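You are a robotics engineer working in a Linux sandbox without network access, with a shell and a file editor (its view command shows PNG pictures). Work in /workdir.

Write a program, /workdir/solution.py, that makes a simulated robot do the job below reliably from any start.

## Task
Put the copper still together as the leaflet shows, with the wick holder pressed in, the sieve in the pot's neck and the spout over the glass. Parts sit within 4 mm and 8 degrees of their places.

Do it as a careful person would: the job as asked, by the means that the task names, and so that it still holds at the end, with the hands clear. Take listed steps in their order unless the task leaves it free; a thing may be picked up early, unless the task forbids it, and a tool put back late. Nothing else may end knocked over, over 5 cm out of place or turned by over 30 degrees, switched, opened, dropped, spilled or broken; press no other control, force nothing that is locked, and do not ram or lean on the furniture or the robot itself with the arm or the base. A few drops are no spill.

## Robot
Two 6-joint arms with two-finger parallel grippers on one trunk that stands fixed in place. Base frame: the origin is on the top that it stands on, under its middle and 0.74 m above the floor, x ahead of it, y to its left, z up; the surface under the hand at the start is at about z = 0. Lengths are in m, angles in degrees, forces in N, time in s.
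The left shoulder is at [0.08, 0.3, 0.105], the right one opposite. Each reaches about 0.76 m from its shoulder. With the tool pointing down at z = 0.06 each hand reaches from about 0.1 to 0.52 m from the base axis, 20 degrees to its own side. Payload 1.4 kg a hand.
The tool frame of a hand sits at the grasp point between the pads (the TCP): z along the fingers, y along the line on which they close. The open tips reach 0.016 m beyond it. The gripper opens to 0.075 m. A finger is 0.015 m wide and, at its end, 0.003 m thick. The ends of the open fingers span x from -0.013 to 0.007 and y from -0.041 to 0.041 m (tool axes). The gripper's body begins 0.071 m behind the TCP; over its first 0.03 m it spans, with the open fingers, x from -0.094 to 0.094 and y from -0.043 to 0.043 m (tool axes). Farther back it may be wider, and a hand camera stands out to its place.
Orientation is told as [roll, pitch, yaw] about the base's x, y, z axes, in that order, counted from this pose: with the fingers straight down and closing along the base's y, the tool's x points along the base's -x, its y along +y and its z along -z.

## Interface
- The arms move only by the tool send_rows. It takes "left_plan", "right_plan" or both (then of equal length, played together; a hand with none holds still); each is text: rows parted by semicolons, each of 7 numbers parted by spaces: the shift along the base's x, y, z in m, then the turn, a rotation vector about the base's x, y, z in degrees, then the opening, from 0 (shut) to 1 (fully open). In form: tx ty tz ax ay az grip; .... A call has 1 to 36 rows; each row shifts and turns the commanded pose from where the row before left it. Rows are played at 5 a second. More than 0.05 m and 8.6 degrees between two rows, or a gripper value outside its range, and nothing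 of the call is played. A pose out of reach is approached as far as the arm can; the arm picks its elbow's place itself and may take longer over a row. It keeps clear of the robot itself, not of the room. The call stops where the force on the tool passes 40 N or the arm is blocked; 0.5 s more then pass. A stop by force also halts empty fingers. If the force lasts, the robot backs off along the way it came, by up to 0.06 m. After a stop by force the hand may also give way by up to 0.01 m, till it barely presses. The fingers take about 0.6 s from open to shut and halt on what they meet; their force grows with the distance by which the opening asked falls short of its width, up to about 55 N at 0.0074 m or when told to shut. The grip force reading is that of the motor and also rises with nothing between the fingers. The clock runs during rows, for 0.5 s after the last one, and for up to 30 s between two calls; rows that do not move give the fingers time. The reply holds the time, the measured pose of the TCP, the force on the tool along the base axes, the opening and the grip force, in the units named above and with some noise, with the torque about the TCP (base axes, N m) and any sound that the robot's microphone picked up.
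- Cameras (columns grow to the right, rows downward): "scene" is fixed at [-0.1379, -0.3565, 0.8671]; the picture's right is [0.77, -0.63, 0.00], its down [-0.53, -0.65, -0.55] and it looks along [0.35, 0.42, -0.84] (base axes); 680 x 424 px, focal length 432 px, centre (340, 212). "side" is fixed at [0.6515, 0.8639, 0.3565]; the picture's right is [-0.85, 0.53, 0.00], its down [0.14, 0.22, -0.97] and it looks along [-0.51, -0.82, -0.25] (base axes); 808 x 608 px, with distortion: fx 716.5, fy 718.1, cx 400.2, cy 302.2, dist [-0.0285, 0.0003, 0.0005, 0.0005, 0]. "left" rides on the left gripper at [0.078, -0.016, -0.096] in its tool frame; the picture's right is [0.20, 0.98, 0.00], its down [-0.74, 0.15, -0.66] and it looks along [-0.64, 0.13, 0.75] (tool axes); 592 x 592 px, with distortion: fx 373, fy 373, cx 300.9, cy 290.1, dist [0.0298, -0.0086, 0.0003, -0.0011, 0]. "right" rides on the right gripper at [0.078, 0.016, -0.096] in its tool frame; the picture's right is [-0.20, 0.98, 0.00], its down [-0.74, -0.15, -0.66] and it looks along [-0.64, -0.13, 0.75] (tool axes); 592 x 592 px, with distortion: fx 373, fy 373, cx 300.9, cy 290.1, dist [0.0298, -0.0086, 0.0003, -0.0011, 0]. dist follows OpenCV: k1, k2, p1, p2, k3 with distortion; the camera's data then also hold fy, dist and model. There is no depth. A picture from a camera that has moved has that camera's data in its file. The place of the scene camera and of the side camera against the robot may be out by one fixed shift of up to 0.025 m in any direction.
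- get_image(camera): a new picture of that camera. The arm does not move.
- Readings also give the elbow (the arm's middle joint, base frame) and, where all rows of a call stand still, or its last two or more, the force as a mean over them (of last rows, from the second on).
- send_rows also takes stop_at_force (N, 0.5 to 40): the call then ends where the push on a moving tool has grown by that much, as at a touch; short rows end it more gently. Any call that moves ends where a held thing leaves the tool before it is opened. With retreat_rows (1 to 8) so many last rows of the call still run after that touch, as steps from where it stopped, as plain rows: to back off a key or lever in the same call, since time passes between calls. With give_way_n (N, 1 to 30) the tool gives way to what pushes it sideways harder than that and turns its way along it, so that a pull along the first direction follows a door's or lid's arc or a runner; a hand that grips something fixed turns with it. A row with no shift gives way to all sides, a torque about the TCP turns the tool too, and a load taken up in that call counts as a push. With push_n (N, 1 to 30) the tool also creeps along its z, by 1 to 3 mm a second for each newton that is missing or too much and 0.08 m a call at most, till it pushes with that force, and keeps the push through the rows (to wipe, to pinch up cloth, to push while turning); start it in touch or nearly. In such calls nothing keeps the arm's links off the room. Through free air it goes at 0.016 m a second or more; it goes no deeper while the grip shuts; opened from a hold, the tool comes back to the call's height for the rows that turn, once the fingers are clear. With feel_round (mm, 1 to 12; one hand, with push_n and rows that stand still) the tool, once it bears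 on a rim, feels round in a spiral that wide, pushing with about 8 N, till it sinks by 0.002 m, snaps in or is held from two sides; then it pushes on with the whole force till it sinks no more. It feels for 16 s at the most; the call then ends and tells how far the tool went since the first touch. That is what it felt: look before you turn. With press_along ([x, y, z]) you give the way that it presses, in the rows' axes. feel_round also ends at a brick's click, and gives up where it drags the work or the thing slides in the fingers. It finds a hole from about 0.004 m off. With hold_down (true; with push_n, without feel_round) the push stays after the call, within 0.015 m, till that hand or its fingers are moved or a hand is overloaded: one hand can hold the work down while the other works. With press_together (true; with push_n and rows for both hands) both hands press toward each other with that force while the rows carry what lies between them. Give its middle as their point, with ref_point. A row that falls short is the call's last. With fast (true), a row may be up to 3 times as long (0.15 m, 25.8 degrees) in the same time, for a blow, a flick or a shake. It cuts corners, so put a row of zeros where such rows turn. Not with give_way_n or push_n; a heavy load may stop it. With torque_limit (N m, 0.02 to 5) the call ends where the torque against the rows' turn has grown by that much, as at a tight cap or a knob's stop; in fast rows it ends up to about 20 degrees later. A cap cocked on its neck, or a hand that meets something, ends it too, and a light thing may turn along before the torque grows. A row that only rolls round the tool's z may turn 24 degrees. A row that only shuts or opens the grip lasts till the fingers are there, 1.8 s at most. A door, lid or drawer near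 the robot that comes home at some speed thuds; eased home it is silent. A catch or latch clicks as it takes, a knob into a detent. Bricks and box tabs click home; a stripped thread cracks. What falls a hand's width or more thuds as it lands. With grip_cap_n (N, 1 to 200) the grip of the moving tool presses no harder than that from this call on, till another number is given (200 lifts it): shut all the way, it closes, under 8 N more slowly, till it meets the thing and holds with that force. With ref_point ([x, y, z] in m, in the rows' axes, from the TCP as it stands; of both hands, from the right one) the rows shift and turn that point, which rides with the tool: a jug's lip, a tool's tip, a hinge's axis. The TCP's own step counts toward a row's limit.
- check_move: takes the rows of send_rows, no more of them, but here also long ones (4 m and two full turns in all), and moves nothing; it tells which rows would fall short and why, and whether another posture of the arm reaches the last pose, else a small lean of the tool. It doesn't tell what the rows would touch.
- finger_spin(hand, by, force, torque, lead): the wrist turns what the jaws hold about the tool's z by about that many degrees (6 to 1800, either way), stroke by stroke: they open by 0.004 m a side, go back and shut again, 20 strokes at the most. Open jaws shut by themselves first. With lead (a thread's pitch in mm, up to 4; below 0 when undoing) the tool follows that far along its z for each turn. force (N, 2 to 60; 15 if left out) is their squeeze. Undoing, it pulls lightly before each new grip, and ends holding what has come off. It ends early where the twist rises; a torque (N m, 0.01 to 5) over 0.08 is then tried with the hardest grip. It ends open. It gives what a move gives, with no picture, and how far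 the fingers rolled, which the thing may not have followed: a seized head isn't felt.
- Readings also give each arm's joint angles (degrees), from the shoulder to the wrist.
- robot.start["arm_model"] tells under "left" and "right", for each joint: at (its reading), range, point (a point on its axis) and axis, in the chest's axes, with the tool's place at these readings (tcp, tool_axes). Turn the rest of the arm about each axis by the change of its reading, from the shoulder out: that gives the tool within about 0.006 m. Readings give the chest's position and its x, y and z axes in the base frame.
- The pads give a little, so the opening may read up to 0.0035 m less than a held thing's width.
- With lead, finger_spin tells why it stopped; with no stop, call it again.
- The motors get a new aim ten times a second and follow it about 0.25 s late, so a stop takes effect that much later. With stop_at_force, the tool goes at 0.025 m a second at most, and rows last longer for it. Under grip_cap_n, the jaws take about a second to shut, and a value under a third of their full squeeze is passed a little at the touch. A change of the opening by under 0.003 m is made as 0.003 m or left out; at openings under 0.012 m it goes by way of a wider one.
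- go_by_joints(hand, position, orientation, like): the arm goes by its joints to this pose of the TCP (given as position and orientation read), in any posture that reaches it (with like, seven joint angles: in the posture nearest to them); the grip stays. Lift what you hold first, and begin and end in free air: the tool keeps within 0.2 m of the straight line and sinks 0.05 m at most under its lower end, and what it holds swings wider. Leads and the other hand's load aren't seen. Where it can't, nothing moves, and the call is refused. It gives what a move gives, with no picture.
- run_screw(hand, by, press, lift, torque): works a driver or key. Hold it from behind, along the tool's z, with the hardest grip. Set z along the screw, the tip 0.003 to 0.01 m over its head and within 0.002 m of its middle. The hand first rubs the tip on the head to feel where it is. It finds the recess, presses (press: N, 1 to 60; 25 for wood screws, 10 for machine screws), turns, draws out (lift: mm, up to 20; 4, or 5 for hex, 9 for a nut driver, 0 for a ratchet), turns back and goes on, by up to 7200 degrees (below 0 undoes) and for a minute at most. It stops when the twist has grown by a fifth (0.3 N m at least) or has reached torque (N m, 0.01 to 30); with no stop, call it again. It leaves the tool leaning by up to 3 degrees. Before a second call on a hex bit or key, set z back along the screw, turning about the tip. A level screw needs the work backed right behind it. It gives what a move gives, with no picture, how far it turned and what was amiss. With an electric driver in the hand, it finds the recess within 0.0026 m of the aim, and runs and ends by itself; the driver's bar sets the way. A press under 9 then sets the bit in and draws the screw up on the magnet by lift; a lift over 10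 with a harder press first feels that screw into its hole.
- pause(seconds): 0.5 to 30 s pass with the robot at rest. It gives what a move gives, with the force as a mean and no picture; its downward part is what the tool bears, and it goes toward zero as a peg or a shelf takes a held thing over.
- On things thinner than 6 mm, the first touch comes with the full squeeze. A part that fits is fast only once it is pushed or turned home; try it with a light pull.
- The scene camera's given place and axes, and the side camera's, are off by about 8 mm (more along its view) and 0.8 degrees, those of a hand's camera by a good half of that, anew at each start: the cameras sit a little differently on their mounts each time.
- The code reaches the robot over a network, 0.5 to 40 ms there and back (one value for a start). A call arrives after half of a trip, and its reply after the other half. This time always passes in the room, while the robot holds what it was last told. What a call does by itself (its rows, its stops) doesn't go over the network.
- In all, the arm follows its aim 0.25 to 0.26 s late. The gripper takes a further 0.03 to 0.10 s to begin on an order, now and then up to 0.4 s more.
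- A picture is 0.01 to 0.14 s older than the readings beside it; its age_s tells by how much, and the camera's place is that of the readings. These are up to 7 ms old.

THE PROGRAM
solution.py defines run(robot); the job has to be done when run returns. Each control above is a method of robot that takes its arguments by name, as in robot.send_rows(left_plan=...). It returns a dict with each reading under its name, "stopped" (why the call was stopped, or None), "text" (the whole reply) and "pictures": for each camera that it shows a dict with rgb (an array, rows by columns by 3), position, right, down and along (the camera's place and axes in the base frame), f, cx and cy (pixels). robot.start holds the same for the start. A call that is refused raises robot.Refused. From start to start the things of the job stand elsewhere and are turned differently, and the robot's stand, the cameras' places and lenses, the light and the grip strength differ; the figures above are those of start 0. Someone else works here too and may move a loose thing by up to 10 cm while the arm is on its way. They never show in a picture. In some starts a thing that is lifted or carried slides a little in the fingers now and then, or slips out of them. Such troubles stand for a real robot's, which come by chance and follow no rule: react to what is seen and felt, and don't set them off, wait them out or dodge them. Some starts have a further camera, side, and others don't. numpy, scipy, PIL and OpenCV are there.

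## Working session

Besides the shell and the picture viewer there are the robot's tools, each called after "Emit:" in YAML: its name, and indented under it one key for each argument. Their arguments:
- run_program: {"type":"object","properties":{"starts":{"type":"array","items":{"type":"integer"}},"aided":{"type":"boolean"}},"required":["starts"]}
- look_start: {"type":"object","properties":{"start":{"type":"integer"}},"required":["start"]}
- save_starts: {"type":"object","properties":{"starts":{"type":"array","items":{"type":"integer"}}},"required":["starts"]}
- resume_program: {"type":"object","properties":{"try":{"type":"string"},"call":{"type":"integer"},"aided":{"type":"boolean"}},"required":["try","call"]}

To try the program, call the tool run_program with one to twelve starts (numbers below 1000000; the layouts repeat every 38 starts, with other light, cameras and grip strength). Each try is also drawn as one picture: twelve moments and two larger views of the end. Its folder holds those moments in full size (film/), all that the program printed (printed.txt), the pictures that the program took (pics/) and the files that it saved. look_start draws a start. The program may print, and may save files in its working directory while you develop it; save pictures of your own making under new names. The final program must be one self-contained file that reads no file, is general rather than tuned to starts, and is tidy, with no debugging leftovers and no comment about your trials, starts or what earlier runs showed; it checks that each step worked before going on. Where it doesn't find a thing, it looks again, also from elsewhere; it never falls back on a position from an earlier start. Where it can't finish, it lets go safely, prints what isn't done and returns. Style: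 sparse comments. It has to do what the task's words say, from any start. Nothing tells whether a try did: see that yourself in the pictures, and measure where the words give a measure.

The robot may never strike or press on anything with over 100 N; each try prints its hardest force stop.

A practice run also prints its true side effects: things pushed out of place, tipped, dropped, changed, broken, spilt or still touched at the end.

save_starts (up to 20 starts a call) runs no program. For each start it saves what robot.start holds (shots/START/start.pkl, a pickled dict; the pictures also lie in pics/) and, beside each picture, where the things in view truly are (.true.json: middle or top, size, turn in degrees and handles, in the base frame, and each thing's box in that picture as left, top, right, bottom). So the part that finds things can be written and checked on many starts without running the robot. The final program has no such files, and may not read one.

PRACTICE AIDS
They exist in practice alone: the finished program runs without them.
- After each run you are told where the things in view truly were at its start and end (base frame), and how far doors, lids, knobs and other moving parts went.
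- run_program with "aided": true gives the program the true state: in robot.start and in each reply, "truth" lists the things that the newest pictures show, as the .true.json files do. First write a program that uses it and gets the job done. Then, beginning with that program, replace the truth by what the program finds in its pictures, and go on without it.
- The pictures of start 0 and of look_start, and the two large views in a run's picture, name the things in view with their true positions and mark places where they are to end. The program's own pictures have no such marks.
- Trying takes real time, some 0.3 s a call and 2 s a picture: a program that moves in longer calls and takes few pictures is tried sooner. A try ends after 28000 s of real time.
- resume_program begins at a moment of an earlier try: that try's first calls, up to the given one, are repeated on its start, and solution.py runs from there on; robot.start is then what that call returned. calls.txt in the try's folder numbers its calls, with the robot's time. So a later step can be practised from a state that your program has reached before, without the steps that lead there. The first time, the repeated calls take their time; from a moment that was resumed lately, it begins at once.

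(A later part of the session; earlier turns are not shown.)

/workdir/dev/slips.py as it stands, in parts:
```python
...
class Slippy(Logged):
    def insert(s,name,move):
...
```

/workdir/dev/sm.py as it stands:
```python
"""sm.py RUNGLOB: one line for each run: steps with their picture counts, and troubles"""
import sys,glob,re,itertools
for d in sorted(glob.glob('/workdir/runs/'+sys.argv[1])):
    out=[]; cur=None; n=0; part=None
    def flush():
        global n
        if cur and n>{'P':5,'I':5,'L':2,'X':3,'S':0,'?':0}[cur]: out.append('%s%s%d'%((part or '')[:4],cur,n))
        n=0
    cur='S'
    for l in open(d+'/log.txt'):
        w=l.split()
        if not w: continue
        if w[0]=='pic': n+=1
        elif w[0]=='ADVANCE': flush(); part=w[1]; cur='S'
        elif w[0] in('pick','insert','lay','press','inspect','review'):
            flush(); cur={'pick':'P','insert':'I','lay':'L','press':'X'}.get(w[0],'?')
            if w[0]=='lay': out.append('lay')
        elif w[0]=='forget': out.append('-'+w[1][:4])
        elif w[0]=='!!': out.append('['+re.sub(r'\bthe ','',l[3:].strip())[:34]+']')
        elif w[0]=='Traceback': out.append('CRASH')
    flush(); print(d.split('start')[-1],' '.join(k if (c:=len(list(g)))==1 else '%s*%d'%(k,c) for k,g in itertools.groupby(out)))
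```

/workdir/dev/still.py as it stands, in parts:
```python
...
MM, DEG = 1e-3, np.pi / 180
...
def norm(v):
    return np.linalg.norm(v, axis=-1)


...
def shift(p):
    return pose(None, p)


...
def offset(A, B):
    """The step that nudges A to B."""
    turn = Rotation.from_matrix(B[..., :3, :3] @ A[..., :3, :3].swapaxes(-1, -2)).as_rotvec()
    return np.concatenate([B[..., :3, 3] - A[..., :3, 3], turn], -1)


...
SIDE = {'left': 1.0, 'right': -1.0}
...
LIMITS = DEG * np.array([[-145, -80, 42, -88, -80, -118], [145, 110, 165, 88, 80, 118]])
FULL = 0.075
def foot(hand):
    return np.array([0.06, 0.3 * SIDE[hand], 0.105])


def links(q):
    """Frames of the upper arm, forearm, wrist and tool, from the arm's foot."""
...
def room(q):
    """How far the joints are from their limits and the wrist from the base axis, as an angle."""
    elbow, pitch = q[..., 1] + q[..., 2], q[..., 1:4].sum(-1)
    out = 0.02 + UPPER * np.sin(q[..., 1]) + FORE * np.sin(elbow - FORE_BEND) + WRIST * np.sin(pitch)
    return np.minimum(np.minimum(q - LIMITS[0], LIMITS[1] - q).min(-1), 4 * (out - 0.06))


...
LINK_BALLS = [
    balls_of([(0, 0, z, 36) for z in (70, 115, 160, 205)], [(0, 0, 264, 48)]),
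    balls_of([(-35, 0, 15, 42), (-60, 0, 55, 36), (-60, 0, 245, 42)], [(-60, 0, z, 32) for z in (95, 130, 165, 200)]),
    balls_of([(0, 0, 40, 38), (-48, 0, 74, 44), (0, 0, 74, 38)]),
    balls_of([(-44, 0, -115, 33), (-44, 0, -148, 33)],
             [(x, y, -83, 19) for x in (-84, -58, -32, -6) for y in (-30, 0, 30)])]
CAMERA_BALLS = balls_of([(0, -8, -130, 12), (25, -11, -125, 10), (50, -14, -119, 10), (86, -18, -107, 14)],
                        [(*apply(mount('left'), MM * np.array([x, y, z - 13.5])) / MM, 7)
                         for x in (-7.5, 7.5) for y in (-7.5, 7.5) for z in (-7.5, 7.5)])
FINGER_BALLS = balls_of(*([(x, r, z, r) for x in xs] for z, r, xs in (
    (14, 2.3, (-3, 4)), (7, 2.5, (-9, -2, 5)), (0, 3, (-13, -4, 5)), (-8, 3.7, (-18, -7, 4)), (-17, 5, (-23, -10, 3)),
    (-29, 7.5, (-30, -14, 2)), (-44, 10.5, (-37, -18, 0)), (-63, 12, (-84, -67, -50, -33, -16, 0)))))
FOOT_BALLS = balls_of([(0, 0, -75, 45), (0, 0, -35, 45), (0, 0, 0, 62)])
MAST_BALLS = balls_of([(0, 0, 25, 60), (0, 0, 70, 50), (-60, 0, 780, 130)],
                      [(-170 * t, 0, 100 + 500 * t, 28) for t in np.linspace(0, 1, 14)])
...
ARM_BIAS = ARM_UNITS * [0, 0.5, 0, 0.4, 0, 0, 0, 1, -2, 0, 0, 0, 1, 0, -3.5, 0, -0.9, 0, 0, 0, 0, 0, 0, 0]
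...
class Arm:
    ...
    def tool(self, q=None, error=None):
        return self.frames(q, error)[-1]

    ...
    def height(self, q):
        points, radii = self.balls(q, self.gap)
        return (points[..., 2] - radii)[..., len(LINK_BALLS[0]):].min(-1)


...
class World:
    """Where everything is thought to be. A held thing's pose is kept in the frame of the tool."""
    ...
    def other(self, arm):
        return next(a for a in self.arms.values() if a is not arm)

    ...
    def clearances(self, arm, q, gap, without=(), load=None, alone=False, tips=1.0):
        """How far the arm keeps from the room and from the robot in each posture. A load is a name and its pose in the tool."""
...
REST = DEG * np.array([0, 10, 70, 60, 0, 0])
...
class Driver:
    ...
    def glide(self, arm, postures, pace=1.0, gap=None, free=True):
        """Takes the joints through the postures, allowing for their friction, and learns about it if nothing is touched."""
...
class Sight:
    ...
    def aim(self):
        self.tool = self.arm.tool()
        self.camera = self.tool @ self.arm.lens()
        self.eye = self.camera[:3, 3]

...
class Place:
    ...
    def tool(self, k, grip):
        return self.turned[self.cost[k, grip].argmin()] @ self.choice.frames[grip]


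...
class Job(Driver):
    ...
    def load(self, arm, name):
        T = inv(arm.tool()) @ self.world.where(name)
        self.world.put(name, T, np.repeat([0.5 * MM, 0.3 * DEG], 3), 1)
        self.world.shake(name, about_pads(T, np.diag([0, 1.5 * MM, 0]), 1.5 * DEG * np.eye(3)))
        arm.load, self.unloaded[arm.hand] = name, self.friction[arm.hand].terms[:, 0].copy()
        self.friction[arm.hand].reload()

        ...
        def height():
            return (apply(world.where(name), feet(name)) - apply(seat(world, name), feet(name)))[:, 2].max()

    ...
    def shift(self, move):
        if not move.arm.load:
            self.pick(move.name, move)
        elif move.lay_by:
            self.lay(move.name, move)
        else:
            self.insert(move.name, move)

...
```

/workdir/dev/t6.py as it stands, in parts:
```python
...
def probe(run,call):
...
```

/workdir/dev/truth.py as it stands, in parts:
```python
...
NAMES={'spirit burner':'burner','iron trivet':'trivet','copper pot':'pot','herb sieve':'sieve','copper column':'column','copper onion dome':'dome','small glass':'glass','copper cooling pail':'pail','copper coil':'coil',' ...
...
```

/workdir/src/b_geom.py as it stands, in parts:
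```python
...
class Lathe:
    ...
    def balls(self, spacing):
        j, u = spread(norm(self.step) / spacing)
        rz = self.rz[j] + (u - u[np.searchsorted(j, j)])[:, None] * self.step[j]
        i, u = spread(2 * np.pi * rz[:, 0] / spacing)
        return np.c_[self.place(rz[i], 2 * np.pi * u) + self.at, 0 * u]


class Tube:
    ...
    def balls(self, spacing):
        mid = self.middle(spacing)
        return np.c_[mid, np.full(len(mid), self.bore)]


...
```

```bash
cd /workdir; sed -n 62,93p runs/028_start217/log.txt | cut -c1-200; sed -n 150,182p runs/028_start220/log.txt | cut -c1-200
```

```text
  plan wick right w 21 gap 35 d 0 seat lean None 60 0.1s
  insert wick 
  pic 32 c85 r 0.4s dome:0.29/5468 wick:0.76/3378 burn:0.92/14189 | burn[ 2.6 -1.7 -0. ]/0.1(0.0) wick[ 1.5 -1.  -0.6]/1.1(2.0)
  pic 33 c87 r 0.5s dome:0.46/7384 wick:0.80/3339 burn:0.89/12865 | burn[ 2.6 -1.7 -0. ]/0.1(0.0) wick[ 1.2 -1.1  0.2]/0.6(1.0)
  pic 34 c94 r 0.6s dome:0.13/7362 wick:0.80/3035 burn:0.92/10481 | burn[ 1.6 -1.7 -0.1]/0.1(0.0) wick[ 1.7 -1.8 -0.2]/0.2(0.0)
  pic 35 c96 r 0.5s dome:0.09/4459 wick:0.74/2937 burn:0.80/10626 | burn[ 2.6 -0.7 -0. ]/0.1(0.0) wick[ 3.6 -2.3 -0.4]/0.8(1.0)
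  inspect wick
  pic 36 c98 l 1.0s wick:0.25/377 pipe:0.37/158 burn:0.86/2822 | burn[ 2.6 -0.7  0. ]/0.1(0.0) wick[ 3.9 -2.5  0.2]/0.7(1.0)
  pic 37 c107 r 0.5s dome:0.23/6440 wick:0.75/3132 burn:0.90/10544 | burn[ 2.6 -1.7  0. ]/0.1(0.0) wick[ 2.9 -1.7 -0.6]/0.2(0.0)
  pic 38 c108 l 1.0s wick:0.25/417 pipe:0.40/152 burn:0.83/2928 | burn[ 2.6 -1.7  0. ]/0.1(0.0) wick[ 2.8 -1.7  0.4]/0.2(0.0)
  pic 39 c110 r 0.5s dome:0.33/5797 wick:0.78/3418 burn:0.87/11244 | burn[ 2.6 -0.7 -0. ]/0.2(0.0) wick[ 1.5 -1.1  0.1]/0.3(0.0)
  pic 40 c111 l 0.8s wick:0.27/447 pipe:0.34/219 burn:0.81/3063 | burn[ 2.6 -0.7 -0. ]/0.2(0.0) wick[ 1.5 -1.1  0.1]/0.3(0.0)
  pic 41 c120 r 0.5s dome:0.29/5826 wick:0.80/3206 burn:0.88/10785 | burn[ 2.7 -0.7 -0. ]/0.2(0.0) wick[ 1.4 -1.1 -0.1]/0.5(1.0)
  pic 42 c121 l 0.9s wick:0.23/436 pipe:0.34/209 burn:0.82/2988 | burn[ 2.7 -0.7 -0. ]/0.2(0.0) wick[ 1.4 -1.1 -0.1]/0.5(1.0)
  pic 43 c123 r 0.5s dome:0.43/5675 wick:0.79/3365 burn:0.86/11197 | burn[ 2.7 -0.7 -0. ]/0.2(0.0) wick[ 3.3 -2.1 -1.2]/0.5(0.0)
  pic 44 c124 l 0.8s wick:0.22/421 pipe:0.36/154 burn:0.86/3064 | burn[ 2.7 -0.7 -0. ]/0.2(0.0) wick[ 3.3 -2.1 -1.2]/0.5(0.0)
  pic 45 c133 r 0.5s dome:0.15/5681 wick:0.82/3287 burn:0.88/11675 | burn[ 2.7 -0.8 -0. ]/0.2(0.0) wick[ 2.  -1.6 -0.2]/1.0(1.0)
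  pic 46 c134 l 0.9s wick:0.29/462 pipe:0.31/216 burn:0.84/3108 | burn[ 2.7 -0.8 -0. ]/0.2(0.0) wick[ 2.  -1.6 -0.2]/1.0(1.0)
  pic 47 c136 r 0.5s dome:0.24/7114 wick:0.80/3483 burn:0.90/11343 | burn[ 2.7 -0.7 -0. ]/0.3(0.0) wick[ 0.8 -1.7  0.6]/0.1(0.0)
  pic 48 c137 l 0.9s glas:0.46/1750 wick:0.24/456 pipe:0.33/180 burn:0.84/2989 | burn[ 2.7 -0.7 -0. ]/0.3(0.0) wick[ 0.8 -1.7  0.6]/0.1(0.0)
  pic 49 c141 r 0.5s dome:0.18/6370 wick:0.80/3155 burn:0.89/10391 | burn[ 2.7 -0.7 -0. ]/0.3(0.0) wick[ 1.2 -0.9 -0.4]/0.6(1.0)
  pic 50 c142 l 0.8s glas:0.47/1637 wick:0.32/480 pipe:0.40/245 burn:0.83/3001 | burn[ 2.7 -0.7 -0. ]/0.3(0.0) wick[ 1.2 -0.9 -0.4]/0.6(1.0)
  pic 51 c144 r 0.5s dome:0.44/7252 wick:0.79/3381 burn:0.88/11305 | burn[ 2.7 -0.7 -0. ]/0.3(0.0) wick[ 3.  -2.   0.5]/0.3(0.0)
  pic 52 c145 l 0.9s wick:0.28/464 pipe:0.41/273 burn:0.80/3108 | burn[ 2.7 -0.8 -0. ]/0.3(0.0) wick[ 3.  -2.  -0.5]/0.3(0.0)
  pic 53 c154 r 0.5s dome:0.32/6854 wick:0.80/3327 burn:0.89/11563 | burn[ 2.8 -0.8 -0. ]/0.3(0.0) wick[ 2.5 -1.1 -0.2]/1.0(1.0)
  pic 54 c155 l 0.9s glas:0.49/1619 ther:0.14/135 wick:0.35/473 pipe:0.37/243 burn:0.83/2972 | burn[ 2.7 -0.8 -0. ]/0.3(0.0) wick[ 2.5 -1.1 -0.2]/1.0(1.0)
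  pic 55 c157 r 0.5s dome:0.43/6806 wick:0.81/3429 burn:0.86/11350 | burn[ 2.8 -0.8 -0. ]/0.3(0.0) wick[ 1.9 -2.1 -0.7]/0.2(0.0)
  pic 56 c158 l 1.0s glas:0.48/1745 wick:0.27/504 pipe:0.40/232 burn:0.82/3077 | burn[ 2.8 -0.8 -0. ]/0.3(0.0) wick[ 1.9 -2.1 -0.7]/0.2(0.0)
  pic 57 c163 r 0.5s dome:0.12/5611 wick:0.77/3063 burn:0.88/10439 | burn[ 2.8 -0.8 -0. ]/0.4(0.0) wick[ 1.6 -1.2 -0.6]/0.7(1.0)
  pic 58 c164 l 1.0s ther:0.25/179 wick:0.31/436 pipe:0.42/249 burn:0.83/3032 | burn[ 2.8 -0.8 -0. ]/0.4(0.0) wick[ 1.6 -1.2  0.4]/0.7(1.0)
!! the wick does not go in
ADVANCE wick call 165 t 225 cpu 37
ADVANCE column call 240 t 352 cpu 47
  plan column left w 48 gap 62 d 0 seat lean None 31 0.1s
  insert column 
  pic 74 c242 l 0.5s pot:0.94/27308 colu:0.76/23864 | pot[6.9 1.4 0. ]/0.2(0.0) colu[1.5 4.3 0.6]/0.3(179.0)
  pic 75 c244 l 0.5s siev:0.12/1166 pot:0.92/32975 colu:0.77/23669 | pot[6.9 1.4 0. ]/0.2(0.0) colu[0.9 4.8 0.2]/0.4(179.0)
  pic 76 c248 l 0.5s siev:0.22/800 pot:0.92/34392 colu:0.79/24114 | pot[6.9 1.4 0. ]/0.2(0.0) colu[-0.   5.   0.9]/0.6(178.0)
  pic 77 c250 l 0.5s siev:0.19/1399 pot:0.93/33852 colu:0.74/24711 | pot[6.9 1.4 0. ]/0.2(0.0) colu[-0.1  5.1  1.3]/0.5(179.0)
  inspect column
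  pic 78 c252 r 0.4s pot:0.90/13029 colu:0.46/5313 | pot[6.9 1.5 0.1]/0.2(0.0) colu[-0.2  4.8  1.5]/0.5(179.0)
  pic 79 c257 l 0.5s siev:0.16/857 pot:0.91/34744 colu:0.78/23774 | pot[6.9 1.4 0.1]/0.2(0.0) colu[0.1 5.2 1.4]/0.8(177.0)
  pic 80 c258 r 0.4s pot:0.85/14009 colu:0.43/4987 | pot[6.9 1.4 0. ]/0.2(0.0) colu[0.1 5.2 1.4]/0.7(177.0)
  pic 81 c260 l 0.5s siev:0.16/1475 pot:0.92/33725 colu:0.80/23496 | pot[6.9 1.4 0. ]/0.2(0.0) colu[-0.4  4.9  1.5]/0.7(178.0)
  pic 82 c261 r 0.5s pot:0.88/13288 colu:0.43/4921 | pot[6.9 1.4 0. ]/0.2(0.0) colu[-0.4  4.9  1.5]/0.7(178.0)
  pic 83 c266 l 0.6s siev:0.16/591 pot:0.92/34425 colu:0.78/24197 | pot[6.9 1.4 0. ]/0.2(0.0) colu[-0.4  5.5  1.2]/0.7(176.0)
  pic 84 c267 r 0.4s pot:0.88/13726 colu:0.41/4842 | pot[6.9 1.4 0. ]/0.2(0.0) colu[-0.4  5.5  1.2]/0.7(176.0)
  pic 85 c269 l 0.5s siev:0.25/741 pot:0.92/34253 colu:0.79/23467 | pot[6.9 1.4 0. ]/0.2(0.0) colu[-0.8  5.1  1.4]/0.4(177.0)
  pic 86 c270 r 0.5s siev:0.00/123 pot:0.87/14062 colu:0.49/5205 | pot[6.9 1.4 0. ]/0.2(0.0) colu[-0.8  5.1  1.4]/0.4(177.0)
  pic 87 c277 l 0.5s siev:0.25/1269 pot:0.91/34512 colu:0.80/23940 | pot[6.9 1.4 0. ]/0.2(0.0) colu[-0.3  5.   1.6]/1.3(175.0)
  pic 88 c278 r 0.4s pot:0.92/14110 colu:0.46/5149 | pot[6.9 1.4 0. ]/0.2(0.0) colu[-0.2  5.   1.5]/1.3(175.0)
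  pic 89 c280 l 0.5s siev:0.26/1138 pot:0.92/34486 colu:0.76/23737 | pot[7.  1.4 0. ]/0.2(0.0) colu[0.2 4.8 1.5]/0.4(177.0)
  pic 90 c281 r 0.4s pot:0.88/14161 colu:0.47/5108 | pot[7.  1.4 0. ]/0.2(0.0) colu[0.2 4.8 1.5]/0.4(177.0)
  pic 91 c287 l 0.7s siev:0.14/432 pot:0.94/35265 colu:0.76/24332 | pot[6.9 1.4 0.1]/0.2(0.0) colu[-0.1  4.8  1.3]/1.4(175.0)
  pic 92 c288 r 0.3s siev:0.01/120 pot:0.92/14074 colu:0.49/5078 | pot[7.  1.4 0.1]/0.2(0.0) colu[-0.1  4.8  1.3]/1.4(175.0)
  pic 93 c290 l 0.5s siev:0.22/822 pot:0.92/34070 colu:0.75/23037 | pot[7.  1.4 0.1]/0.2(0.0) colu[0.2 4.9 1.3]/0.2(176.0)
  pic 94 c291 r 0.3s pot:0.88/14478 colu:0.44/4907 | pot[7.  1.4 0.1]/0.2(0.0) colu[-0.8  4.9  1.3]/0.2(176.0)
  pic 95 c296 l 0.5s siev:0.16/837 pot:0.92/34808 colu:0.80/24019 | pot[7.  1.4 0.1]/0.2(0.0) colu[-0.3  4.9  0.7]/1.4(175.0)
  pic 96 c297 r 0.3s pot:0.93/14334 colu:0.43/4782 | pot[7.  1.4 0.1]/0.2(0.0) colu[-0.3  4.9  0.7]/1.4(175.0)
  pic 97 c299 l 0.5s siev:0.29/881 pot:0.91/34895 colu:0.79/24209 | pot[7.  1.4 0.1]/0.2(0.0) colu[0.1 5.4 1.7]/0.1(176.0)
  pic 98 c300 r 0.4s siev:0.00/120 pot:0.91/14373 colu:0.49/5251 | pot[7.  1.4 0.1]/0.2(0.0) colu[0.1 5.4 1.7]/0.1(176.0)
  pic 99 c304 l 0.5s siev:0.22/1573 pot:0.92/34848 colu:0.77/23822 | pot[6.1 2.3 0.1]/0.2(0.0) colu[-0.5  5.7  1.3]/1.8(175.0)
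  pic 100 c305 r 0.4s pot:0.89/14558 colu:0.46/5024 | pot[6.1 2.3 0.1]/0.2(0.0) colu[-0.3  5.6  1.2]/1.8(175.0)
!! the column does not go in
ADVANCE column call 306 t 417 cpu 60
```

```bash
cd /workdir; cat > dev/ins.py <<'E'
"""ins.py RUNGLOB: for each insert, the true height above the seat and sideways miss at each look of the holder"""
import sys,glob,re,pickle
from truth import *
Z=dict(burner=.035,wick=.055,trivet=.054,pot=.125,sieve=.169,column=.187,dome=.240,glass=.040,pail=.115,coil=.135,pipe=.251,thermometer=.316)
for d in sorted(glob.glob('/workdir/runs/'+sys.argv[1])):
    cur=None; rows=[]
    for l in open(d+'/log.txt'):
        w=l.split()
        if not w: continue
        if w[0]=='plan': hand=w[2][0]
        if w[0]=='insert': cur=w[1]; out=[]
        elif cur and w[0]=='pic' and w[3]==hand:
            try: t={NAMES.get(t['name']):t for t in pickle.load(open(d+'/looks/%03d.pkl'%int(w[1]),'rb'))['truth']}
            except Exception: continue
            if cur in t: out.append('%d'%round(1e3*(t[cur]['centre'][2]-Z[cur])))
        elif cur and w[0] in('ADVANCE','!!'):
            if len(out)>int(sys.argv[2])+(cur=='coil'): print(d.split('/')[-1],cur,' '.join(out),l.strip() if w[0]=='!!' else '')
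            cur=None
E
cd dev; python3 ins.py '02[5-8]*' 4
```

```text
025_start191 trivet 28 15 13 12 7 0 
025_start191 pipe 24 15 9 15 8 14 5 0 
025_start191 thermometer 31 21 12 20 8 0 
025_start193 wick 23 15 5 11 3 1 
025_start193 glass 17 5 5 5 0 0 
025_start196 glass 19 3 1 3 1 1 2 4 4 4 2 6 4 4 1 !! the glass does not go in
025_start199 wick 23 13 6 11 3 1 
025_start199 coil 99 87 33 33 23 0 
025_start199 pipe 24 14 7 16 5 0 
025_start199 thermometer 33 18 17 22 17 21 10 0 
025_start201 column 27 15 8 15 5 0 
025_start202 burner 22 12 7 7 9 7 7 7 7 7 7 7 7 7 7 7 !! the burner does not go in
025_start202 burner 22 12 6 6 7 8 8 11 7 10 7 13 8 12 7 !! the burner does not go in
025_start202 burner 20 12 7 9 8 8 8 11 8 8 8 13 8 12 8 !! the burner does not go in
025_start202 burner 21 12 7 8 7 7 7 10 7 8 8 13 9 11 8 !! the burner does not go in
025_start202 burner 23 19 19 19 19 19 19 19 19 19 19 18 19 18 !! the right arm was stopped: stopped in row 10 (right hand): the force on the tool passed its limit at 40 N (the readings are from after the stop); the commanded pose is now the measured one
028_start214 column 26 16 11 16 5 0 
028_start214 pipe 38 15 9 15 10 14 14 15 !! the dome has gone
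028_start215 dome 22 13 10 16 9 16 9 16 11 15 7 0 
028_start215 coil 97 89 33 33 21 0 
028_start216 glass 18 8 4 9 5 9 5 8 5 9 5 8 5 8 0 0 
028_start216 pail 27 16 11 17 6 0 
028_start216 pipe 25 13 9 15 8 15 6 0 
028_start217 wick 29 18 6 5 7 9 8 11 9 10 8 11 9 12 7 !! the wick does not go in
028_start218 pipe 24 14 7 16 6 0 
028_start220 column 29 15 12 12 12 12 12 12 12 12 12 13 13 12 12 !! the column does not go in
028_start220 column 22 15 13 14 13 13 12 13 13 12 12 13 13 13 12 !! the column does not go in
028_start221 wick 24 15 9 10 7 11 8 12 3 1 
```

```bash
cd /workdir; python3 dev/sm.py '02[4-7]*' 2>&1 | cut -c1-420
```

```text
152 S12 lay -siev wickI6 wickS1 wick?1 -ther [column lies elsewhere] coluS1 [column lies elsewhere] [left arm was stopped: out of reach] pailI6 -ther coilS1 coilI9 coil?1*2 coilI6 pipeI27 pipe?1*2 [thermometer is not held well] therP6 [thermometer is not held well] therP6 ther?1*2 [still is put together] ther?1
153 S13 -glas trivS2 -ther sievS1 sievI6 -coil coluS1 pailI6 lay coilI9 coil?1*2 -pipe [pipe has slipped out of hand] -ther [right arm was stopped: out of reac] [no way to bring pipe to its place] pipeS28 [no way to bring pipe to its place]*13 [gave up on pipe] [not in place: pipe, thermometer]
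155 S12 [wick lies elsewhere]*3 lay [wick has slid in fingers] -siev -glas [wick has slid in fingers] wickI10 wickS1 wickI6 -glas*2 domeS1 [pail lies elsewhere] -ther coilI6 coil?1*2 coilI7 [pipe does not go in] pipeI15 [no way to bring pipe to its place]*14 [gave up on pipe] [no way to bring pipe to its place]*3 [not in place: pipe, thermometer]
157 S18 lay -pipe -coil wickS2 -siev wickS1 -pot -pail potS2 -dome -glas coluS1 -pail coluI6 coluS1 -pail domeS2 pail?1*2 [pail lies elsewhere] coilI9 coil?1*2 coilI7 coil?1*2 coilI7 coil?1*2 coilI8 coil?1*2 coilI6 coil?1*2 coilI6 coil?1*4 coilI6 coil?1*2 coilI6 [pipe does not go in] pipeI15 [no way to bring pipe to its place]*14 [gave up on pipe] [no way to bring pipe to its place]*3 [not in place: pipe, thermometer
158 S6 -colu -coil burnS2 [wick lies elsewhere] lay wickL3 -glas wickS1 -ther trivS5 -glas domeI6 [glass does not go in] glasI15 lay -coil glasS2 [glass does not go in] glasI15 lay [glass does not go in] glasI15 lay glasI6 pail?1*2 [pail lies elsewhere] pail?1*2 lay coil?1*4 coilI6 coil?1 [pipe does not go in] pipeI15 [no way to bring pipe to its place]*14 [gave up on pipe] [no way to bring pipe to its place]*3 [not 
160 S8 wickI7 -coil trivS1 -pail potS1 -pail sievS1 -pail sievS1 -coil coluS1 -pail coluS1 -dome [dome has slipped out of hand] domeS5 -pail -pipe [dome is not held well] domeP6 domeS1 -dome [dome is not held well] domeP6 -pail [left arm was stopped: out of reach] -glas domeS47 [no way to bring dome to its place]*12 [gave up on dome] [no way to bring dome to its place]*3 [not in place: dome, glass, pail, c]
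161 S14 lay -pipe wickI6 wickS1 wick?1 -pail -glas coluS1 coilI9 coil?1*2 coilI6 [pipe does not go in] pipeI15 [no way to bring pipe to its place]*14 [gave up on pipe] [no way to bring pipe to its place]*3 [not in place: pipe, thermometer]
163 S8 -wick burnS1 wickI10 -siev -colu potI6 potS1 -dome -glas coluS2 coluI7 glasI7 [pail lies elsewhere] lay [pipe does not go in] pipeI15 [no way to bring pipe to its place]*14 [gave up on pipe] [no way to bring pipe to its place]*3 [not in place: pipe, thermometer]
191 S6 triv?4 [left arm was stopped: out of reach] lay pipe?12 ther?4 ther?1*2 [still is put together] ther?1
193 S8 lay wick?4 wick?1 glas?4 [pail lies elsewhere] lay*21 [gave up on pail] [not in place: pail, coil, pipe, th]
194 S51 lay*2 pipe?4 ther?1*2 [still is put together] ther?1
196 S8 lay wick?1 [glass does not go in] glas?23 lay*23 [gave up on pail] lay [not in place: pail, coil, pipe, th]
197 S51 [burner lies elsewhere]*2 [wick lies elsewhere] lay -dome [dome has slipped out of hand] [left arm was stopped: out of reach]*3 [right arm was stopped: out of reac] domeS79 [fingers missed dome] domeS2 [fingers missed dome] domeS1 [fingers missed dome] -dome domeS13 [cannot tell how dome lies in hand]*11 [gave up on dome] [cannot tell how dome lies in hand]*3 [not in place: dome, glass, pail, c]
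199 [right arm was stopped: out of reac]*2 S38 lay wick?4 coilI6 pipe?4 pipe?1*2 pipe?8 pipe?1 [thermometer lies elsewhere] ther?8 ther?1*3 [still is put together] ther?1
201 S37 colu?4 lay*22 [gave up on pail] lay [not in place: pail, coil, pipe, th]
202 -pipe -coil -glas -coil -wick -glas -wick -coil S50 burn?2*5 [burner does not go in] burn?1 lay burn?2*5 [burner does not go in] burn?1 lay burn?2*5 [burner does not go in] burn?1 lay burn?2*5 [burner does not go in] burn?1 lay [right arm was stopped: stopped in ] burn?21 [right arm was stopped: stopped in ]*5 [right arm was stopped: out of reac] [right arm was stopped: stopped in ] [gave up on burner] lay [right
204 S11 CRASH
205 S14 CRASH
206 S10 CRASH
207 S10 CRASH
208 S15 CRASH
209 S11 CRASH
210 S8 CRASH
211 S20 CRASH
212 S20 CRASH
204 S12 [left arm was stopped: out of reach] -pot [place is out of left arm's reach] potP9 -pipe [pipe has slipped out of hand]*2 pipeP6 -burn burnP12 -pail [right arm was stopped: out of reac] pailP9 -glas [right arm was stopped: out of reac] glasP10 -dome domeP9 -colu coluP11 [no plan] -triv trivP12 -wick wickP11 [no plan]
205 S13 [trivet lies elsewhere] [coil lies elsewhere] [no plan] -glas [place is out of right arm's reach] glasP11 -colu coluP9 [no plan] -burn burnP11 -dome domeP10 [right arm was stopped: out of reac] -pot [place is out of left arm's reach] potP9 -wick wickP12 -siev sievP9
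206 S11 -glas glasP11 -siev sievP11 -dome [place is out of left arm's reach]*2 domeP10 -triv trivP10 -burn [burner has slipped out of hand]*2 burnP10 [right arm was stopped: out of reac] -wick wickP12 -pot potP9 [no plan] -pail pailP8 -colu -coil coilP10
207 S14 -glas glasP11 -pipe pipeP12 -wick wickP12 -pail pailP8 -colu coluP11 -pot -burn burnP11 -dome [place is out of left arm's reach] domeP11 -triv trivP10 -coil coilP10 -ther -siev therP11 potS1 -pot [left arm was stopped: stopped in r]*2 [no plan]
208 S11 -burn -wick -ther burnP12 coilS2 -wick -coil coilP10 coluS3 -ther -colu coluP11 domeS1 -dome domeP10 -glas glasP9 -ther -pipe [place is out of left arm's reach] pipeP12 sievS1 -siev sievP11 -triv -ther trivP10 -pail pailP9 [no plan]*2 -ther -pot [place is out of left arm's reach] potP9
209 S17 -wick wickP12 -siev sievP12 -pipe pipeP11 -colu coluP10 -coil [coil has slipped out of hand]*2 coilP9 -triv trivP9 -glas glasP12 -pot potP9 -ther therP11 [no plan] -dome domeP10 -burn burnP12
210 S14 -pipe [place is out of left arm's reach]*2 pipeP12 [glass lies elsewhere] -triv trivP11 [thermometer is not held well] therP6 -colu [place is out of left arm's reach] -siev coluP10 burnS4 -burn burnP12 [no plan]*2 -dome domeP10 -ther -siev sievP11 -pail pailP10 [no plan]
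211 S21 [glass lies elsewhere] [wick is not held well] wickP6 -coil coilP10 -pail pailP9 -triv trivP13 -dome -ther domeP12 burnS1 -wick -burn [place is out of left arm's reach] burnP12 coluS2 -colu coluP12 -pot potP12 [no plan] -siev sievP12 -pipe pipeP12
213 S10 -dome domeP10 -colu coluP12 -pipe [place is out of left arm's reach] pipeP13 -ther therP11 -glas glasP11 -coil [place is out of right arm's reach] coilP10 -wick wickP13 -pail pailP10 -burn burnP10 [no plan] -pot [left hand was stopped: stopped in ] -triv trivP10
```

```bash
cd /workdir; (cd dev; nohup python3 klabel.py '028*' > ../tmp/kl.log 2>&1 &); grep -n -B8 -A6 -m1 "REACH" runs/028_start220/log.txt | cut -c1-330; grep -h "REACH" runs/02[5-8]*/log.txt | sed 's/.*REACH//' | cut -c1-330 | uniq | awk 'NR%2==0' | head -24
```

```text
301-  pic 170 c513 l 0.4s dome:0.87/32411 colu:0.71/11131 | colu[ 7.1  0.6 -0.2]/0.1(0.0) dome[ 7.3  0.3 -0.3]/0.3(1.0)
302-  release left 
303-  pic 171 c517 l 0.5s dome:0.85/18016 colu:0.71/7566 | colu[ 7.1  0.7 -0.3]/0.0(0.0) dome[7.7 0.5 0. ]/0.7(0.0)
304-ADVANCE dome call 517 t 707 cpu 109
305-ADVANCE glass call 517 t 707 cpu 109
306-  plan glass right w 40 gap 54 d 0 seat lean 37 38 0.2s
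307-  pick glass 
308-  pic 172 c520 r 1.2s boar:0.72/14563 glas:0.86/11963 wick:0.47/349 | glas[5.7 0.9 0. ]/0.0(0.0)
309:   REACH right hand out of reach, approached as far as the arm can: row 4 (row 4: the arm would meet the robot's body; short by 0.007 m and 0.0 degrees) [[35.0, -19.0, 0.0, 75.0, 65.0, 89.0, -1.0], [108.0, -28.0, 0.0, 143.0, 70.0, 128.0, 97.0]]
310-   REACH right hand out of reach, approached as far as the arm can: row 1 (row 1: the arm would meet the robot's body; short by 0.006 m and 1.0 degrees) [[35.0, -19.0, 0.0, 75.0, 65.0, 89.0, -0.0], [108.0, -28.0, 0.0, 143.0, 70.0, 128.0, 97.0]]
311-!! the right arm was stopped: out of reach
312-ADVANCE glass call 528 t 724 cpu 110
313-  plan glass right w 40 gap 54 d 0 seat lean 38 38 0.2s
314-  pick glass 
315-   REACH right hand out of reach, approached as far as the arm can: row 1 (row 1: the arm would meet the robot's body; short by 0.002 m and 3.0 degrees) [[35.0, -19.0, 0.0, 75.0, 65.0, 89.0, -0.0], [107.0, -28.0, 0.0, 143.0, 68.0, 129.0, 97.0]]
 right hand out of reach, approached as far as the arm can: row 4 (row 4: the arm would meet the other arm; short by 0.011 m and 0.0 degrees) [[1.0, -20.0, 0.0, 74.0, 65.0, 90.0, 0.0], [83.0, 50.0, 0.0, 93.0, -69.0, 151.0, 72.0]]
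 right hand out of reach, approached as far as the arm can: row 4 (row 4: the arm would meet the robot's body; short by 0.007 m and 0.0 degrees) [[35.0, -21.0, 0.0, 75.0, 65.0, 90.0, -0.0], [-96.0, -12.0, 0.0, 142.0, 67.0, 66.0, 50.0]]
 left hand out of reach, approached as far as the arm can: row 2 (row 2: the arm would meet the robot's body; short by 0.003 m and 1.0 degrees) [[94.0, -20.0, 0.0, 146.0, 57.0, 119.0, -87.0], [69.0, -20.0, 0.0, 74.0, 65.0, 90.0, -0.0]]
 left hand out of reach, approached as far as the arm can: row 24 (row 24: the arm would meet the other arm; short by 0.023 m and 2.0 degrees) [[71.0, 4.0, 0.0, 53.0, 51.0, 93.0, 65.0], [39.0, 35.0, 0.0, 48.0, 77.0, 62.0, -59.0]]
 right hand out of reach, approached as far as the arm can: row 1 (row 1: the arm would meet the robot's body; short by 0.006 m and 1.0 degrees) [[35.0, -19.0, 0.0, 75.0, 65.0, 89.0, -0.0], [108.0, -28.0, 0.0, 143.0, 70.0, 128.0, 97.0]]
 right hand out of reach, approached as far as the arm can: row 3 (row 3: the arm would meet the robot's body; short by 0.013 m and 2.0 degrees) [[35.0, -19.0, 0.0, 74.0, 65.0, 89.0, -0.0], [114.0, -26.0, 0.0, 138.0, 80.0, 124.0, 106.0]]
 right hand out of reach, approached as far as the arm can: row 1 (row 1: the arm would meet the robot's body; short by 0.005 m and 1.0 degrees) [[35.0, -19.0, 0.0, 74.0, 65.0, 89.0, -0.0], [39.0, -25.0, 0.0, 142.0, 74.0, 54.0, -106.0]]
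 right hand out of reach, approached as far as the arm can: row 2 (row 2: the arm would meet the robot's body; short by 0.004 m and 0.0 degrees) [[35.0, -19.0, 0.0, 74.0, 65.0, 90.0, -0.0], [102.0, -27.0, 0.0, 136.0, 76.0, 119.0, 98.0]]
 right hand out of reach, approached as far as the arm can: row 3 (row 3: the arm would meet the robot's body; short by 0.01 m and 0.0 degrees) [[35.0, -19.0, 0.0, 74.0, 65.0, 90.0, -0.0], [102.0, -32.0, 0.0, 138.0, 73.0, 120.0, 87.0]]
 right hand out of reach, approached as far as the arm can: row 1 (row 1: the arm would meet the robot's body; short by 0.008 m and 3.0 degrees) [[35.0, -19.0, 0.0, 74.0, 65.0, 90.0, -0.0], [110.0, -30.0, 0.0, 139.0, 74.0, 123.0, 93.0]]
 right hand out of reach, approached as far as the arm can: row 11 (row 11: the arm would meet the other arm; short by 0.004 m and 3.0 degrees) [[34.0, 40.0, 0.0, 47.0, 65.0, 85.0, 17.0], [68.0, 1.0, 0.0, 89.0, 56.0, 82.0, -64.0]]
 left hand out of reach, approached as far as the arm can: row 2 (row 2: the arm would meet the other arm; short by 0.01 m and 6.0 degrees) [[58.0, 13.0, 0.0, 74.0, 66.0, 65.0, -55.0], [94.0, 19.0, 0.0, 70.0, 70.0, 71.0, -70.0]]
```

```bash
cd /workdir; cat > dev/keep.py <<'E'
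import glob,re
from truth import *
np.set_printoptions(precision=0,suppress=True,linewidth=200)
w=World(); seen=set()
for f in sorted(glob.glob('/workdir/runs/*/log.txt')):
    for l in open(f):
        if 'REACH' not in l or '[[' not in l: continue
        Q=np.array(eval(l[l.index('[['):])); hand=l.split()[1]; why='body' if 'body' in l else 'arm' if 'other arm' in l else 'else'
        key=(hand,why,tuple((Q//4).ravel()))
        if key in seen: continue
        seen.add(key)
        for h,j in zip(SIDE,Q):
            w.arms[h].error=0*ARM_BIAS; w.arms[h].q=DEG*np.array([j[0],j[1],j[3],j[4],j[5]-90,j[6]])
        a=w.arms[hand]; o=w.other(a); P,r=a.balls(a.q,FULL); ends=np.cumsum([len(b) for b in LINK_BALLS]+[len(CAMERA_BALLS),2*len(FINGER_BALLS)])
        nm=['up','fore','wrist','palm','cam','fing']; G=lambda i:nm[np.searchsorted(ends,i,'right')]
        def sep(P,r,B,lo=0):
            d=norm(P[lo:,None]-B[:,:3])-r[lo:,None]-B[:,3]; i,j=np.unravel_index(d.argmin(),d.shape); return d.min()*1e3,G(i+lo),j
        if why=='body':
            print(hand[0],why,a.q/DEG,'foot %.0f %s %d'%sep(P,r,FOOT_BALLS+[*foot(hand),0],ends[2]),'| upper %.0f %s %d'%sep(P,r,np.c_[P,r][:ends[0]],ends[2]),'| mast %.0f %s %d'%sep(P,r,MAST_BALLS),(a.tool()[:3,3]-foot(hand))*1e3)
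        else:
            d,g,j=sep(P,r,np.column_stack(o.balls(o.q,FULL))); print(hand[0],why,a.q/DEG,o.q/DEG,'%.0f'%d,g,G(j),l[l.index('('):l.index(')')][:70] if why=='else' else '')
E
cd dev; python3 keep.py | sort -k2,2 | cut -c1-170 | head -70
```

```text
l arm [ 58.  13.  74.  66. -25. -55.] [ 94.  19.  70.  70. -19. -70.] 135 up fing 
l arm [71.  4. 53. 51.  3. 65.] [ 39.  35.  48.  77. -28. -59.] 398 up fore 
r arm [ 68.   1.  89.  56.  -8. -64.] [34. 40. 47. 65. -5. 17.] 250 fing up 
r arm [ 83.  50.  93. -69.  61.  72.] [  1. -20.  74.  65.   0.   0.] -10 palm up 
r arm [ 94.  19.  70.  70. -19. -70.] [ 58.  12.  75.  65. -25. -56.] 134 fing up 
l body [ 63. -24. 135.  72.  -3.  44.] foot 17 fing 2 | upper 43 cam 0 | mast 168 up 9 [ 34. 116. -30.]
l body [ 94. -20. 146.  57.  29. -87.] foot 33 fing 2 | upper 92 palm 0 | mast 195 up 8 [-52. 145. -88.]
l body [ 94. -21. 146.  57.  29. -86.] foot 32 fing 2 | upper 92 palm 0 | mast 191 up 8 [-53. 146. -85.]
r body [  39.  -25.  142.   74.  -36. -106.] foot 5 fing 2 | upper 45 fing 0 | mast 212 wrist 1 [185. -20.  -1.]
r body [ 88.  -7. 156. -48.  41.  60.] foot 156 cam 2 | upper 171 palm 0 | mast -34 fing 1 [-126.  337.   28.]
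r body [ 89.   6. 128.  77.  19. -25.] foot 35 cam 2 | upper 8 cam 0 | mast 13 wrist 4 [-35. 110. -47.]
r body [-96. -12. 142.  67. -24.  50.] foot 14 fing 2 | upper 57 fing 0 | mast 227 up 9 [-46. -90. -74.]
r body [102. -26. 135.  77.  30. 102.] foot 21 fing 2 | upper 49 fing 0 | mast 54 wrist 6 [-148.  116.   18.]
r body [102. -26. 136.  76.  30. 100.] foot 19 fing 2 | upper 50 fing 0 | mast 54 wrist 6 [-148.  114.   14.]
r body [102. -27. 136.  76.  29.  98.] foot 18 fing 2 | upper 51 fing 0 | mast 56 wrist 6 [-145.  112.   14.]
r body [102. -32. 138.  73.  30.  87.] foot 20 fing 2 | upper 62 fing 0 | mast 68 wrist 6 [-146.  105.   18.]
r body [103. -27. 136.  76.  31.  99.] foot 19 fing 2 | upper 51 fing 0 | mast 56 wrist 6 [-152.  110.   18.]
r body [107. -28. 143.  68.  39.  97.] foot 16 fing 2 | upper 65 fing 0 | mast 57 wrist 6 [-173.   93.    8.]
r body [108. -28. 143.  70.  38.  97.] foot 10 fing 2 | upper 58 fing 0 | mast 59 wrist 6 [-171.   84.    6.]
r body [108. -28. 143.  70.  38.  97.] foot 10 fing 2 | upper 58 fing 0 | mast 59 wrist 6 [-171.   84.    6.]
r body [110. -30. 139.  74.  33.  93.] foot 13 fing 2 | upper 54 fing 0 | mast 62 wrist 6 [-165.   80.   16.]
r body [114. -26. 138.  80.  34. 106.] foot 9 fing 2 | upper 35 fing 0 | mast 61 wrist 6 [-168.   64.   15.]
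```

```bash
cd /workdir; python3 - <<'E'
import pickle
s=pickle.load(open('/workdir/shots/0/start.pkl','rb'))
for h in ('left','right'):
    m=s['arm_model'][h]
    print(h,[(j['axis'],j['range']) for j in (m['joints'] if 'joints' in m else m)] if 1 else '')
print([k for k in s])
E
```

```text
Traceback (most recent call last):
  File "<stdin>", line 5, in <module>
TypeError: string indices must be integers, not 'str'
```

```bash
cd /workdir; python3 - <<'E'
import pickle
s=pickle.load(open('/workdir/shots/0/start.pkl','rb'))
m=s['arm_model']
for h in ('left','right'):
    print(h,str(m[h])[:1100])
E
grep -h -B3 -A2 "other arm" runs/02[5-8]*/log.txt | cut -c1-250 | head -40
```

```text
left {'at': [0.53, 25.04, 0.0, 76.23, 79.32, 89.32, 0.67], 'range': [[-148.0, 173.0], [-88.0, 118.0], [0.0, 0.0], [2.0, 175.0], [-88.0, 88.0], [2.0, 178.0], [-118.0, 118.0]], 'point': [[0.06, 0.3, -0.0409], [0.08, 0.2998, 0.0], [0.08, 0.2998, 0.0], [0.1917, 0.2988, 0.2392], [0.4437, 0.2964, 0.2502], [0.4825, 0.2961, 0.1758], [0.4426, 0.2961, 0.1409]], 'axis': [[0.0, 0.0, -1.0], [0.0092, 1.0, 0.0], [0.0, 0.0, 0.0], [0.0092, 1.0, 0.0], [0.0092, 1.0, 0.0], [0.9999, -0.0092, -0.0102], [0.0103, 0.0117, 0.9999]], 'slides': [False, False, False, False, False, False, False], 'tcp': [0.3973, 0.2944, 0.0104], 'tool_axes': [[-0.9999, -0.0024, 0.0103], [-0.0025, 0.9999, -0.0117], [-0.0103, -0.0117, -0.9999]]}
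right {'at': [0.43, 26.13, 0.0, 73.58, 81.61, 89.29, 0.57], 'range': [[-148.0, 173.0], [-88.0, 118.0], [0.0, 0.0], [2.0, 175.0], [-88.0, 88.0], [2.0, 178.0], [-118.0, 118.0]], 'point': [[0.06, -0.3, -0.0409], [0.08, -0.2998, 0.0], [0.08, -0.2998, 0.0], [0.1963, -0.2989, 0.2371], [0.4479, -0.297, 0.2549], [0.4856, -0.2968, 0.18], [0.4453, -0.2967, 0.1456]], 'axis': [[0.0, 0.0, 1.0], [-0.0076, 1.0, 0.0], [0.0, 0.0, 0.0], [-0.0076, 1.0, 0.0], [-0.0076, 1.0, 0.0], [-0.9997, -0.0076, 0.0231], [-0.0232, 0.0122, -0.9997]], 'slides': [False, False, False, False, False, False, False], 'tcp': [0.3983, -0.2949, 0.0157], 'tool_axes': [[-0.9997, 0.0025, 0.0233], [0.0027, 0.9999, 0.0122], [-0.0232, 0.0122, -0.9997]]}
  pic 46 c140 r 0.5s boar:0.00/0 leaf:0.38/3505 triv:0.38/215 pail:0.92/39022 | pail[-1.6  6.6 -1.7]/96.8(96.0)
  tilt 97 at [334.3 308.6 108.5] low 67
  forget pail
   REACH right hand out of reach, approached as far as the arm can: row 4 (row 4: the arm would meet the other arm; short by 0.011 m and 0.0 degrees) [[1.0, -20.0, 0.0, 74.0, 65.0, 90.0, 0.0], [83.0, 50.0, 0.0, 93.0, -69.0, 151.0, 72.0]]
!! the right arm was stopped: out of reach
FELL pail [388. 446.  30.] tilt 89
--
  pic 111 c259 r 0.2s  | burn[13.5 -1.7 -0.3]/0.1(0.0)
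  pic 112 c261 l 0.3s  | burn[13.5 -1.7 -0.3]/0.1(0.0)
  pic 113 c263 r 0.3s  | burn[13.5 -1.7 -0.3]/0.1(0.0)
   REACH left hand out of reach, approached as far as the arm can: row 24 (row 24: the arm would meet the other arm; short by 0.023 m and 2.0 degrees) [[71.0, 4.0, 0.0, 53.0, 51.0, 93.0, 65.0], [39.0, 35.0, 0.0, 48.0, 77.0, 62.0, -59.0]]
!! the left arm was stopped: out of reach
  pic 114 c266 r 0.6s burn:0.00/0 | burn[13.5 -1.7 -0.3]/0.1(0.0)
--
  pic 140 c372 r 0.2s triv:0.00/0 | triv[-1.3 -5.5 -0.1]/0.1(0.0)
  pic 141 c374 l 0.7s triv:0.79/8516 wick:0.43/509 | triv[-1.3 -5.5 -0.1]/0.1(0.0)
  pic 142 c376 l 0.9s triv:0.00/0 | triv[-1.3 -5.5 -0.1]/0.1(0.0)
   REACH right hand out of reach, approached as far as the arm can: row 11 (row 11: the arm would meet the other arm; short by 0.004 m and 3.0 degrees) [[34.0, 40.0, 0.0, 47.0, 65.0, 85.0, 17.0], [68.0, 1.0, 0.0, 89.0, 56.0, 82.0, -64.0]]
!! the right arm was stopped: out of reach
  pic 143 c379 r 0.6s triv:0.25/1300 | triv[-1.3 -5.5 -0.1]/0.1(0.0)
--
  pic 204 c504 r 0.5s  | triv[-1.4 -5.6 -0.1]/0.1(0.0)
  pic 205 c506 r 0.4s  | triv[-1.4 -5.6 -0.1]/0.1(0.0)
  pic 206 c508 l 0.5s  | triv[-1.4 -5.6 -0.1]/0.1(0.0)
   REACH right hand out of reach, approached as far as the arm can: row 3 (row 3: the arm would meet the other arm; short by 0.004 m and 1.0 degrees) [[58.0, 12.0, 0.0, 75.0, 65.0, 65.0, -56.0], [94.0, 19.0, 0.0, 70.0, 70.0, 71.0, -70.0]]
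!! the right arm was stopped: out of reach
   REACH left hand out of reach, approached as far as the arm can: row 2 (row 2: the arm would meet the other arm; short by 0.01 m and 6.0 degrees) [[58.0, 13.0, 0.0, 74.0, 66.0, 65.0, -55.0], [94.0, 19.0, 0.0, 70.0, 70.0, 71.0, -70.0]]
!! the left arm was stopped: out of reach
   REACH left hand out of reach, approached as far as the arm can: row 1 (row 1: the arm would meet the other arm; short by 0.016 m and 2.0 degrees) [[58.0, 13.0, 0.0, 74.0, 66.0, 65.0, -55.0], [94.0, 19.0, 0.0, 70.0, 70.0, 71.0, -70.0]]
!! the left arm was stopped: out of reach
  pic 207 c514 r 0.3s  | triv[-1.4 -5.6 -0.1]/0.1(0.0)
```

```bash
cd /workdir; sed -i 's/w.arms\[h\].q=DEG\*np.array(\[j\[0\],j\[1\],j\[3\],j\[4\],j\[5\]-90,j\[6\]\])/g=-SIDE[h]; w.arms[h].q=DEG*np.array([g*j[0],j[1],j[3],j[4],g*(90-j[5]),g*j[6]])/' dev/keep.py; cd dev; python3 keep.py | sort -k2,2 | cut -c1-170 | awk 'NR<14 || NR%3==0'
cat > probe.py <<'E'
from wrap import *
def run(robot):
    job=Job(robot); w=job.world; rng=np.random.default_rng(1); out=[]; arm=w.arms['right']; left=w.arms['left']
    for a in w.arms.values(): a.error=0*ARM_BIAS; job.glide(a,[DEG*np.array([0,15,70,70,0,0]),REST])
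    def walk(Q):
        aims=np.r_[[job.aim['right']],shift(foot('right'))@links(Q)[-1]]; st=offset(aims[:-1],aims[1:])/[1,1,1,DEG,DEG,DEG]
        n=np.sum((np.cumsum(norm(st[:,:3]))<3.9)&(np.cumsum(norm(st[:,3:]))<700))
        r=robot.check_move(right_plan=';'.join(' '.join('%.6f'%v for v in(*s,1)) for s in st[:n]))
        out.append((Q[:n],left.q.copy(),r['text']))
    def near(n):
        Q=rng.uniform(LIMITS[0]+.05,LIMITS[1]-.05,(n,6)); Q=Q[(room(Q)>.03)&(abs(Q[:,0])<2.2)]; Q=Q[arm.height(Q)>0.005]
        c=w.clearances(arm,Q,FULL,alone=alone)[:,1]/1.5+.01; return Q[(c>-.01)&(c<.06)],c[(c>-.01)&(c<.06)]
    for k,ql in enumerate([(35,-20,75,65,0,0),(-60,10,70,60,0,0),(-40,40,47,65,20,30),(-85,0,90,40,-30,-60),(-55,13,74,66,-25,55)]):
        job.glide(left,[DEG*np.array(ql)]); alone=k==0
        Q,c=near(6000 if k==0 else 3000)
        if k: Q=Q[w.clearances(arm,Q,FULL,alone=True)[:,1]>.1]
        for q in Q[:120 if k==0 else 30]:
            path=np.linspace(arm.q,q,9)[1:]; d=rng.normal(0,1,(3,6))*.06
            walk(np.r_[path,np.clip(q+np.cumsum(np.repeat(d,6,0),0),LIMITS[0]+.05,LIMITS[1]-.05)])
    pickle.dump(out,open('/workdir/tmp/probe.pkl','wb')); print(len(out))
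E
cd ..; cat > solution.py <<'E'
import sys; sys.path.insert(0,'/workdir/dev')
from probe import run
E
```

```text
l arm [-58.  13.  74.  66. -25.  55.] [ 94.  19.  70.  70.  19. -70.] 41 up wrist 
l arm [-71.   4.  53.  51.   3. -65.] [ 39.  35.  48.  77.  28. -59.] 30 fing fore 
r arm [ 68.   1.  89.  56.   8. -64.] [-34.  40.  47.  65.  -5. -17.] 40 fing up 
r arm [ 83.  50.  93. -69. -61.  72.] [ -1. -20.  74.  65.  -0.  -0.] 23 cam up 
r arm [ 94.  19.  70.  70.  19. -70.] [-58.  12.  75.  65. -25.  56.] 43 wrist up 
l body [-63. -24. 135.  72.  -3. -44.] foot 17 fing 2 | upper 52 fing 0 | mast 94 fing 1 [  19. -124.  -27.]
l body [-94. -20. 146.  57.  29.  87.] foot 37 fing 2 | upper 93 palm 0 | mast 46 wrist 5 [ 108. -158.  -45.]
l body [-94. -21. 146.  57.  29.  86.] foot 38 fing 2 | upper 93 palm 0 | mast 47 wrist 5 [ 108. -158.  -43.]
r body [  39.  -25.  142.   74.   36. -106.] foot 10 fing 2 | upper 57 fing 0 | mast 127 fing 0 [ 54. 126. -50.]
r body [ 88.  -7. 156. -48. -41.  60.] foot 165 palm 2 | upper 171 palm 0 | mast -5 cam 1 [ 94. 379.  18.]
r body [ 89.   6. 128.  77. -19. -25.] foot 39 fing 2 | upper 32 cam 1 | mast 13 wrist 4 [ 74. 114. -37.]
r body [-96. -12. 142.  67.  24.  50.] foot 17 fing 2 | upper 58 fing 0 | mast 227 up 9 [  87. -112.  -48.]
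r body [102. -26. 135.  77. -30. 102.] foot 26 fing 2 | upper 61 fing 0 | mast 54 wrist 6 [ 16. 146. -25.]
r body [102. -27. 136.  76. -29.  98.] foot 22 fing 2 | upper 60 fing 0 | mast 56 wrist 6 [ 13. 142. -28.]
r body [107. -28. 143.  68. -39.  97.] foot 20 fing 2 | upper 72 fing 0 | mast 57 wrist 6 [ 28. 151. -47.]
r body [110. -30. 139.  74. -33.  93.] foot 13 fing 2 | upper 58 fing 0 | mast 62 wrist 6 [  6. 140. -32.]
```

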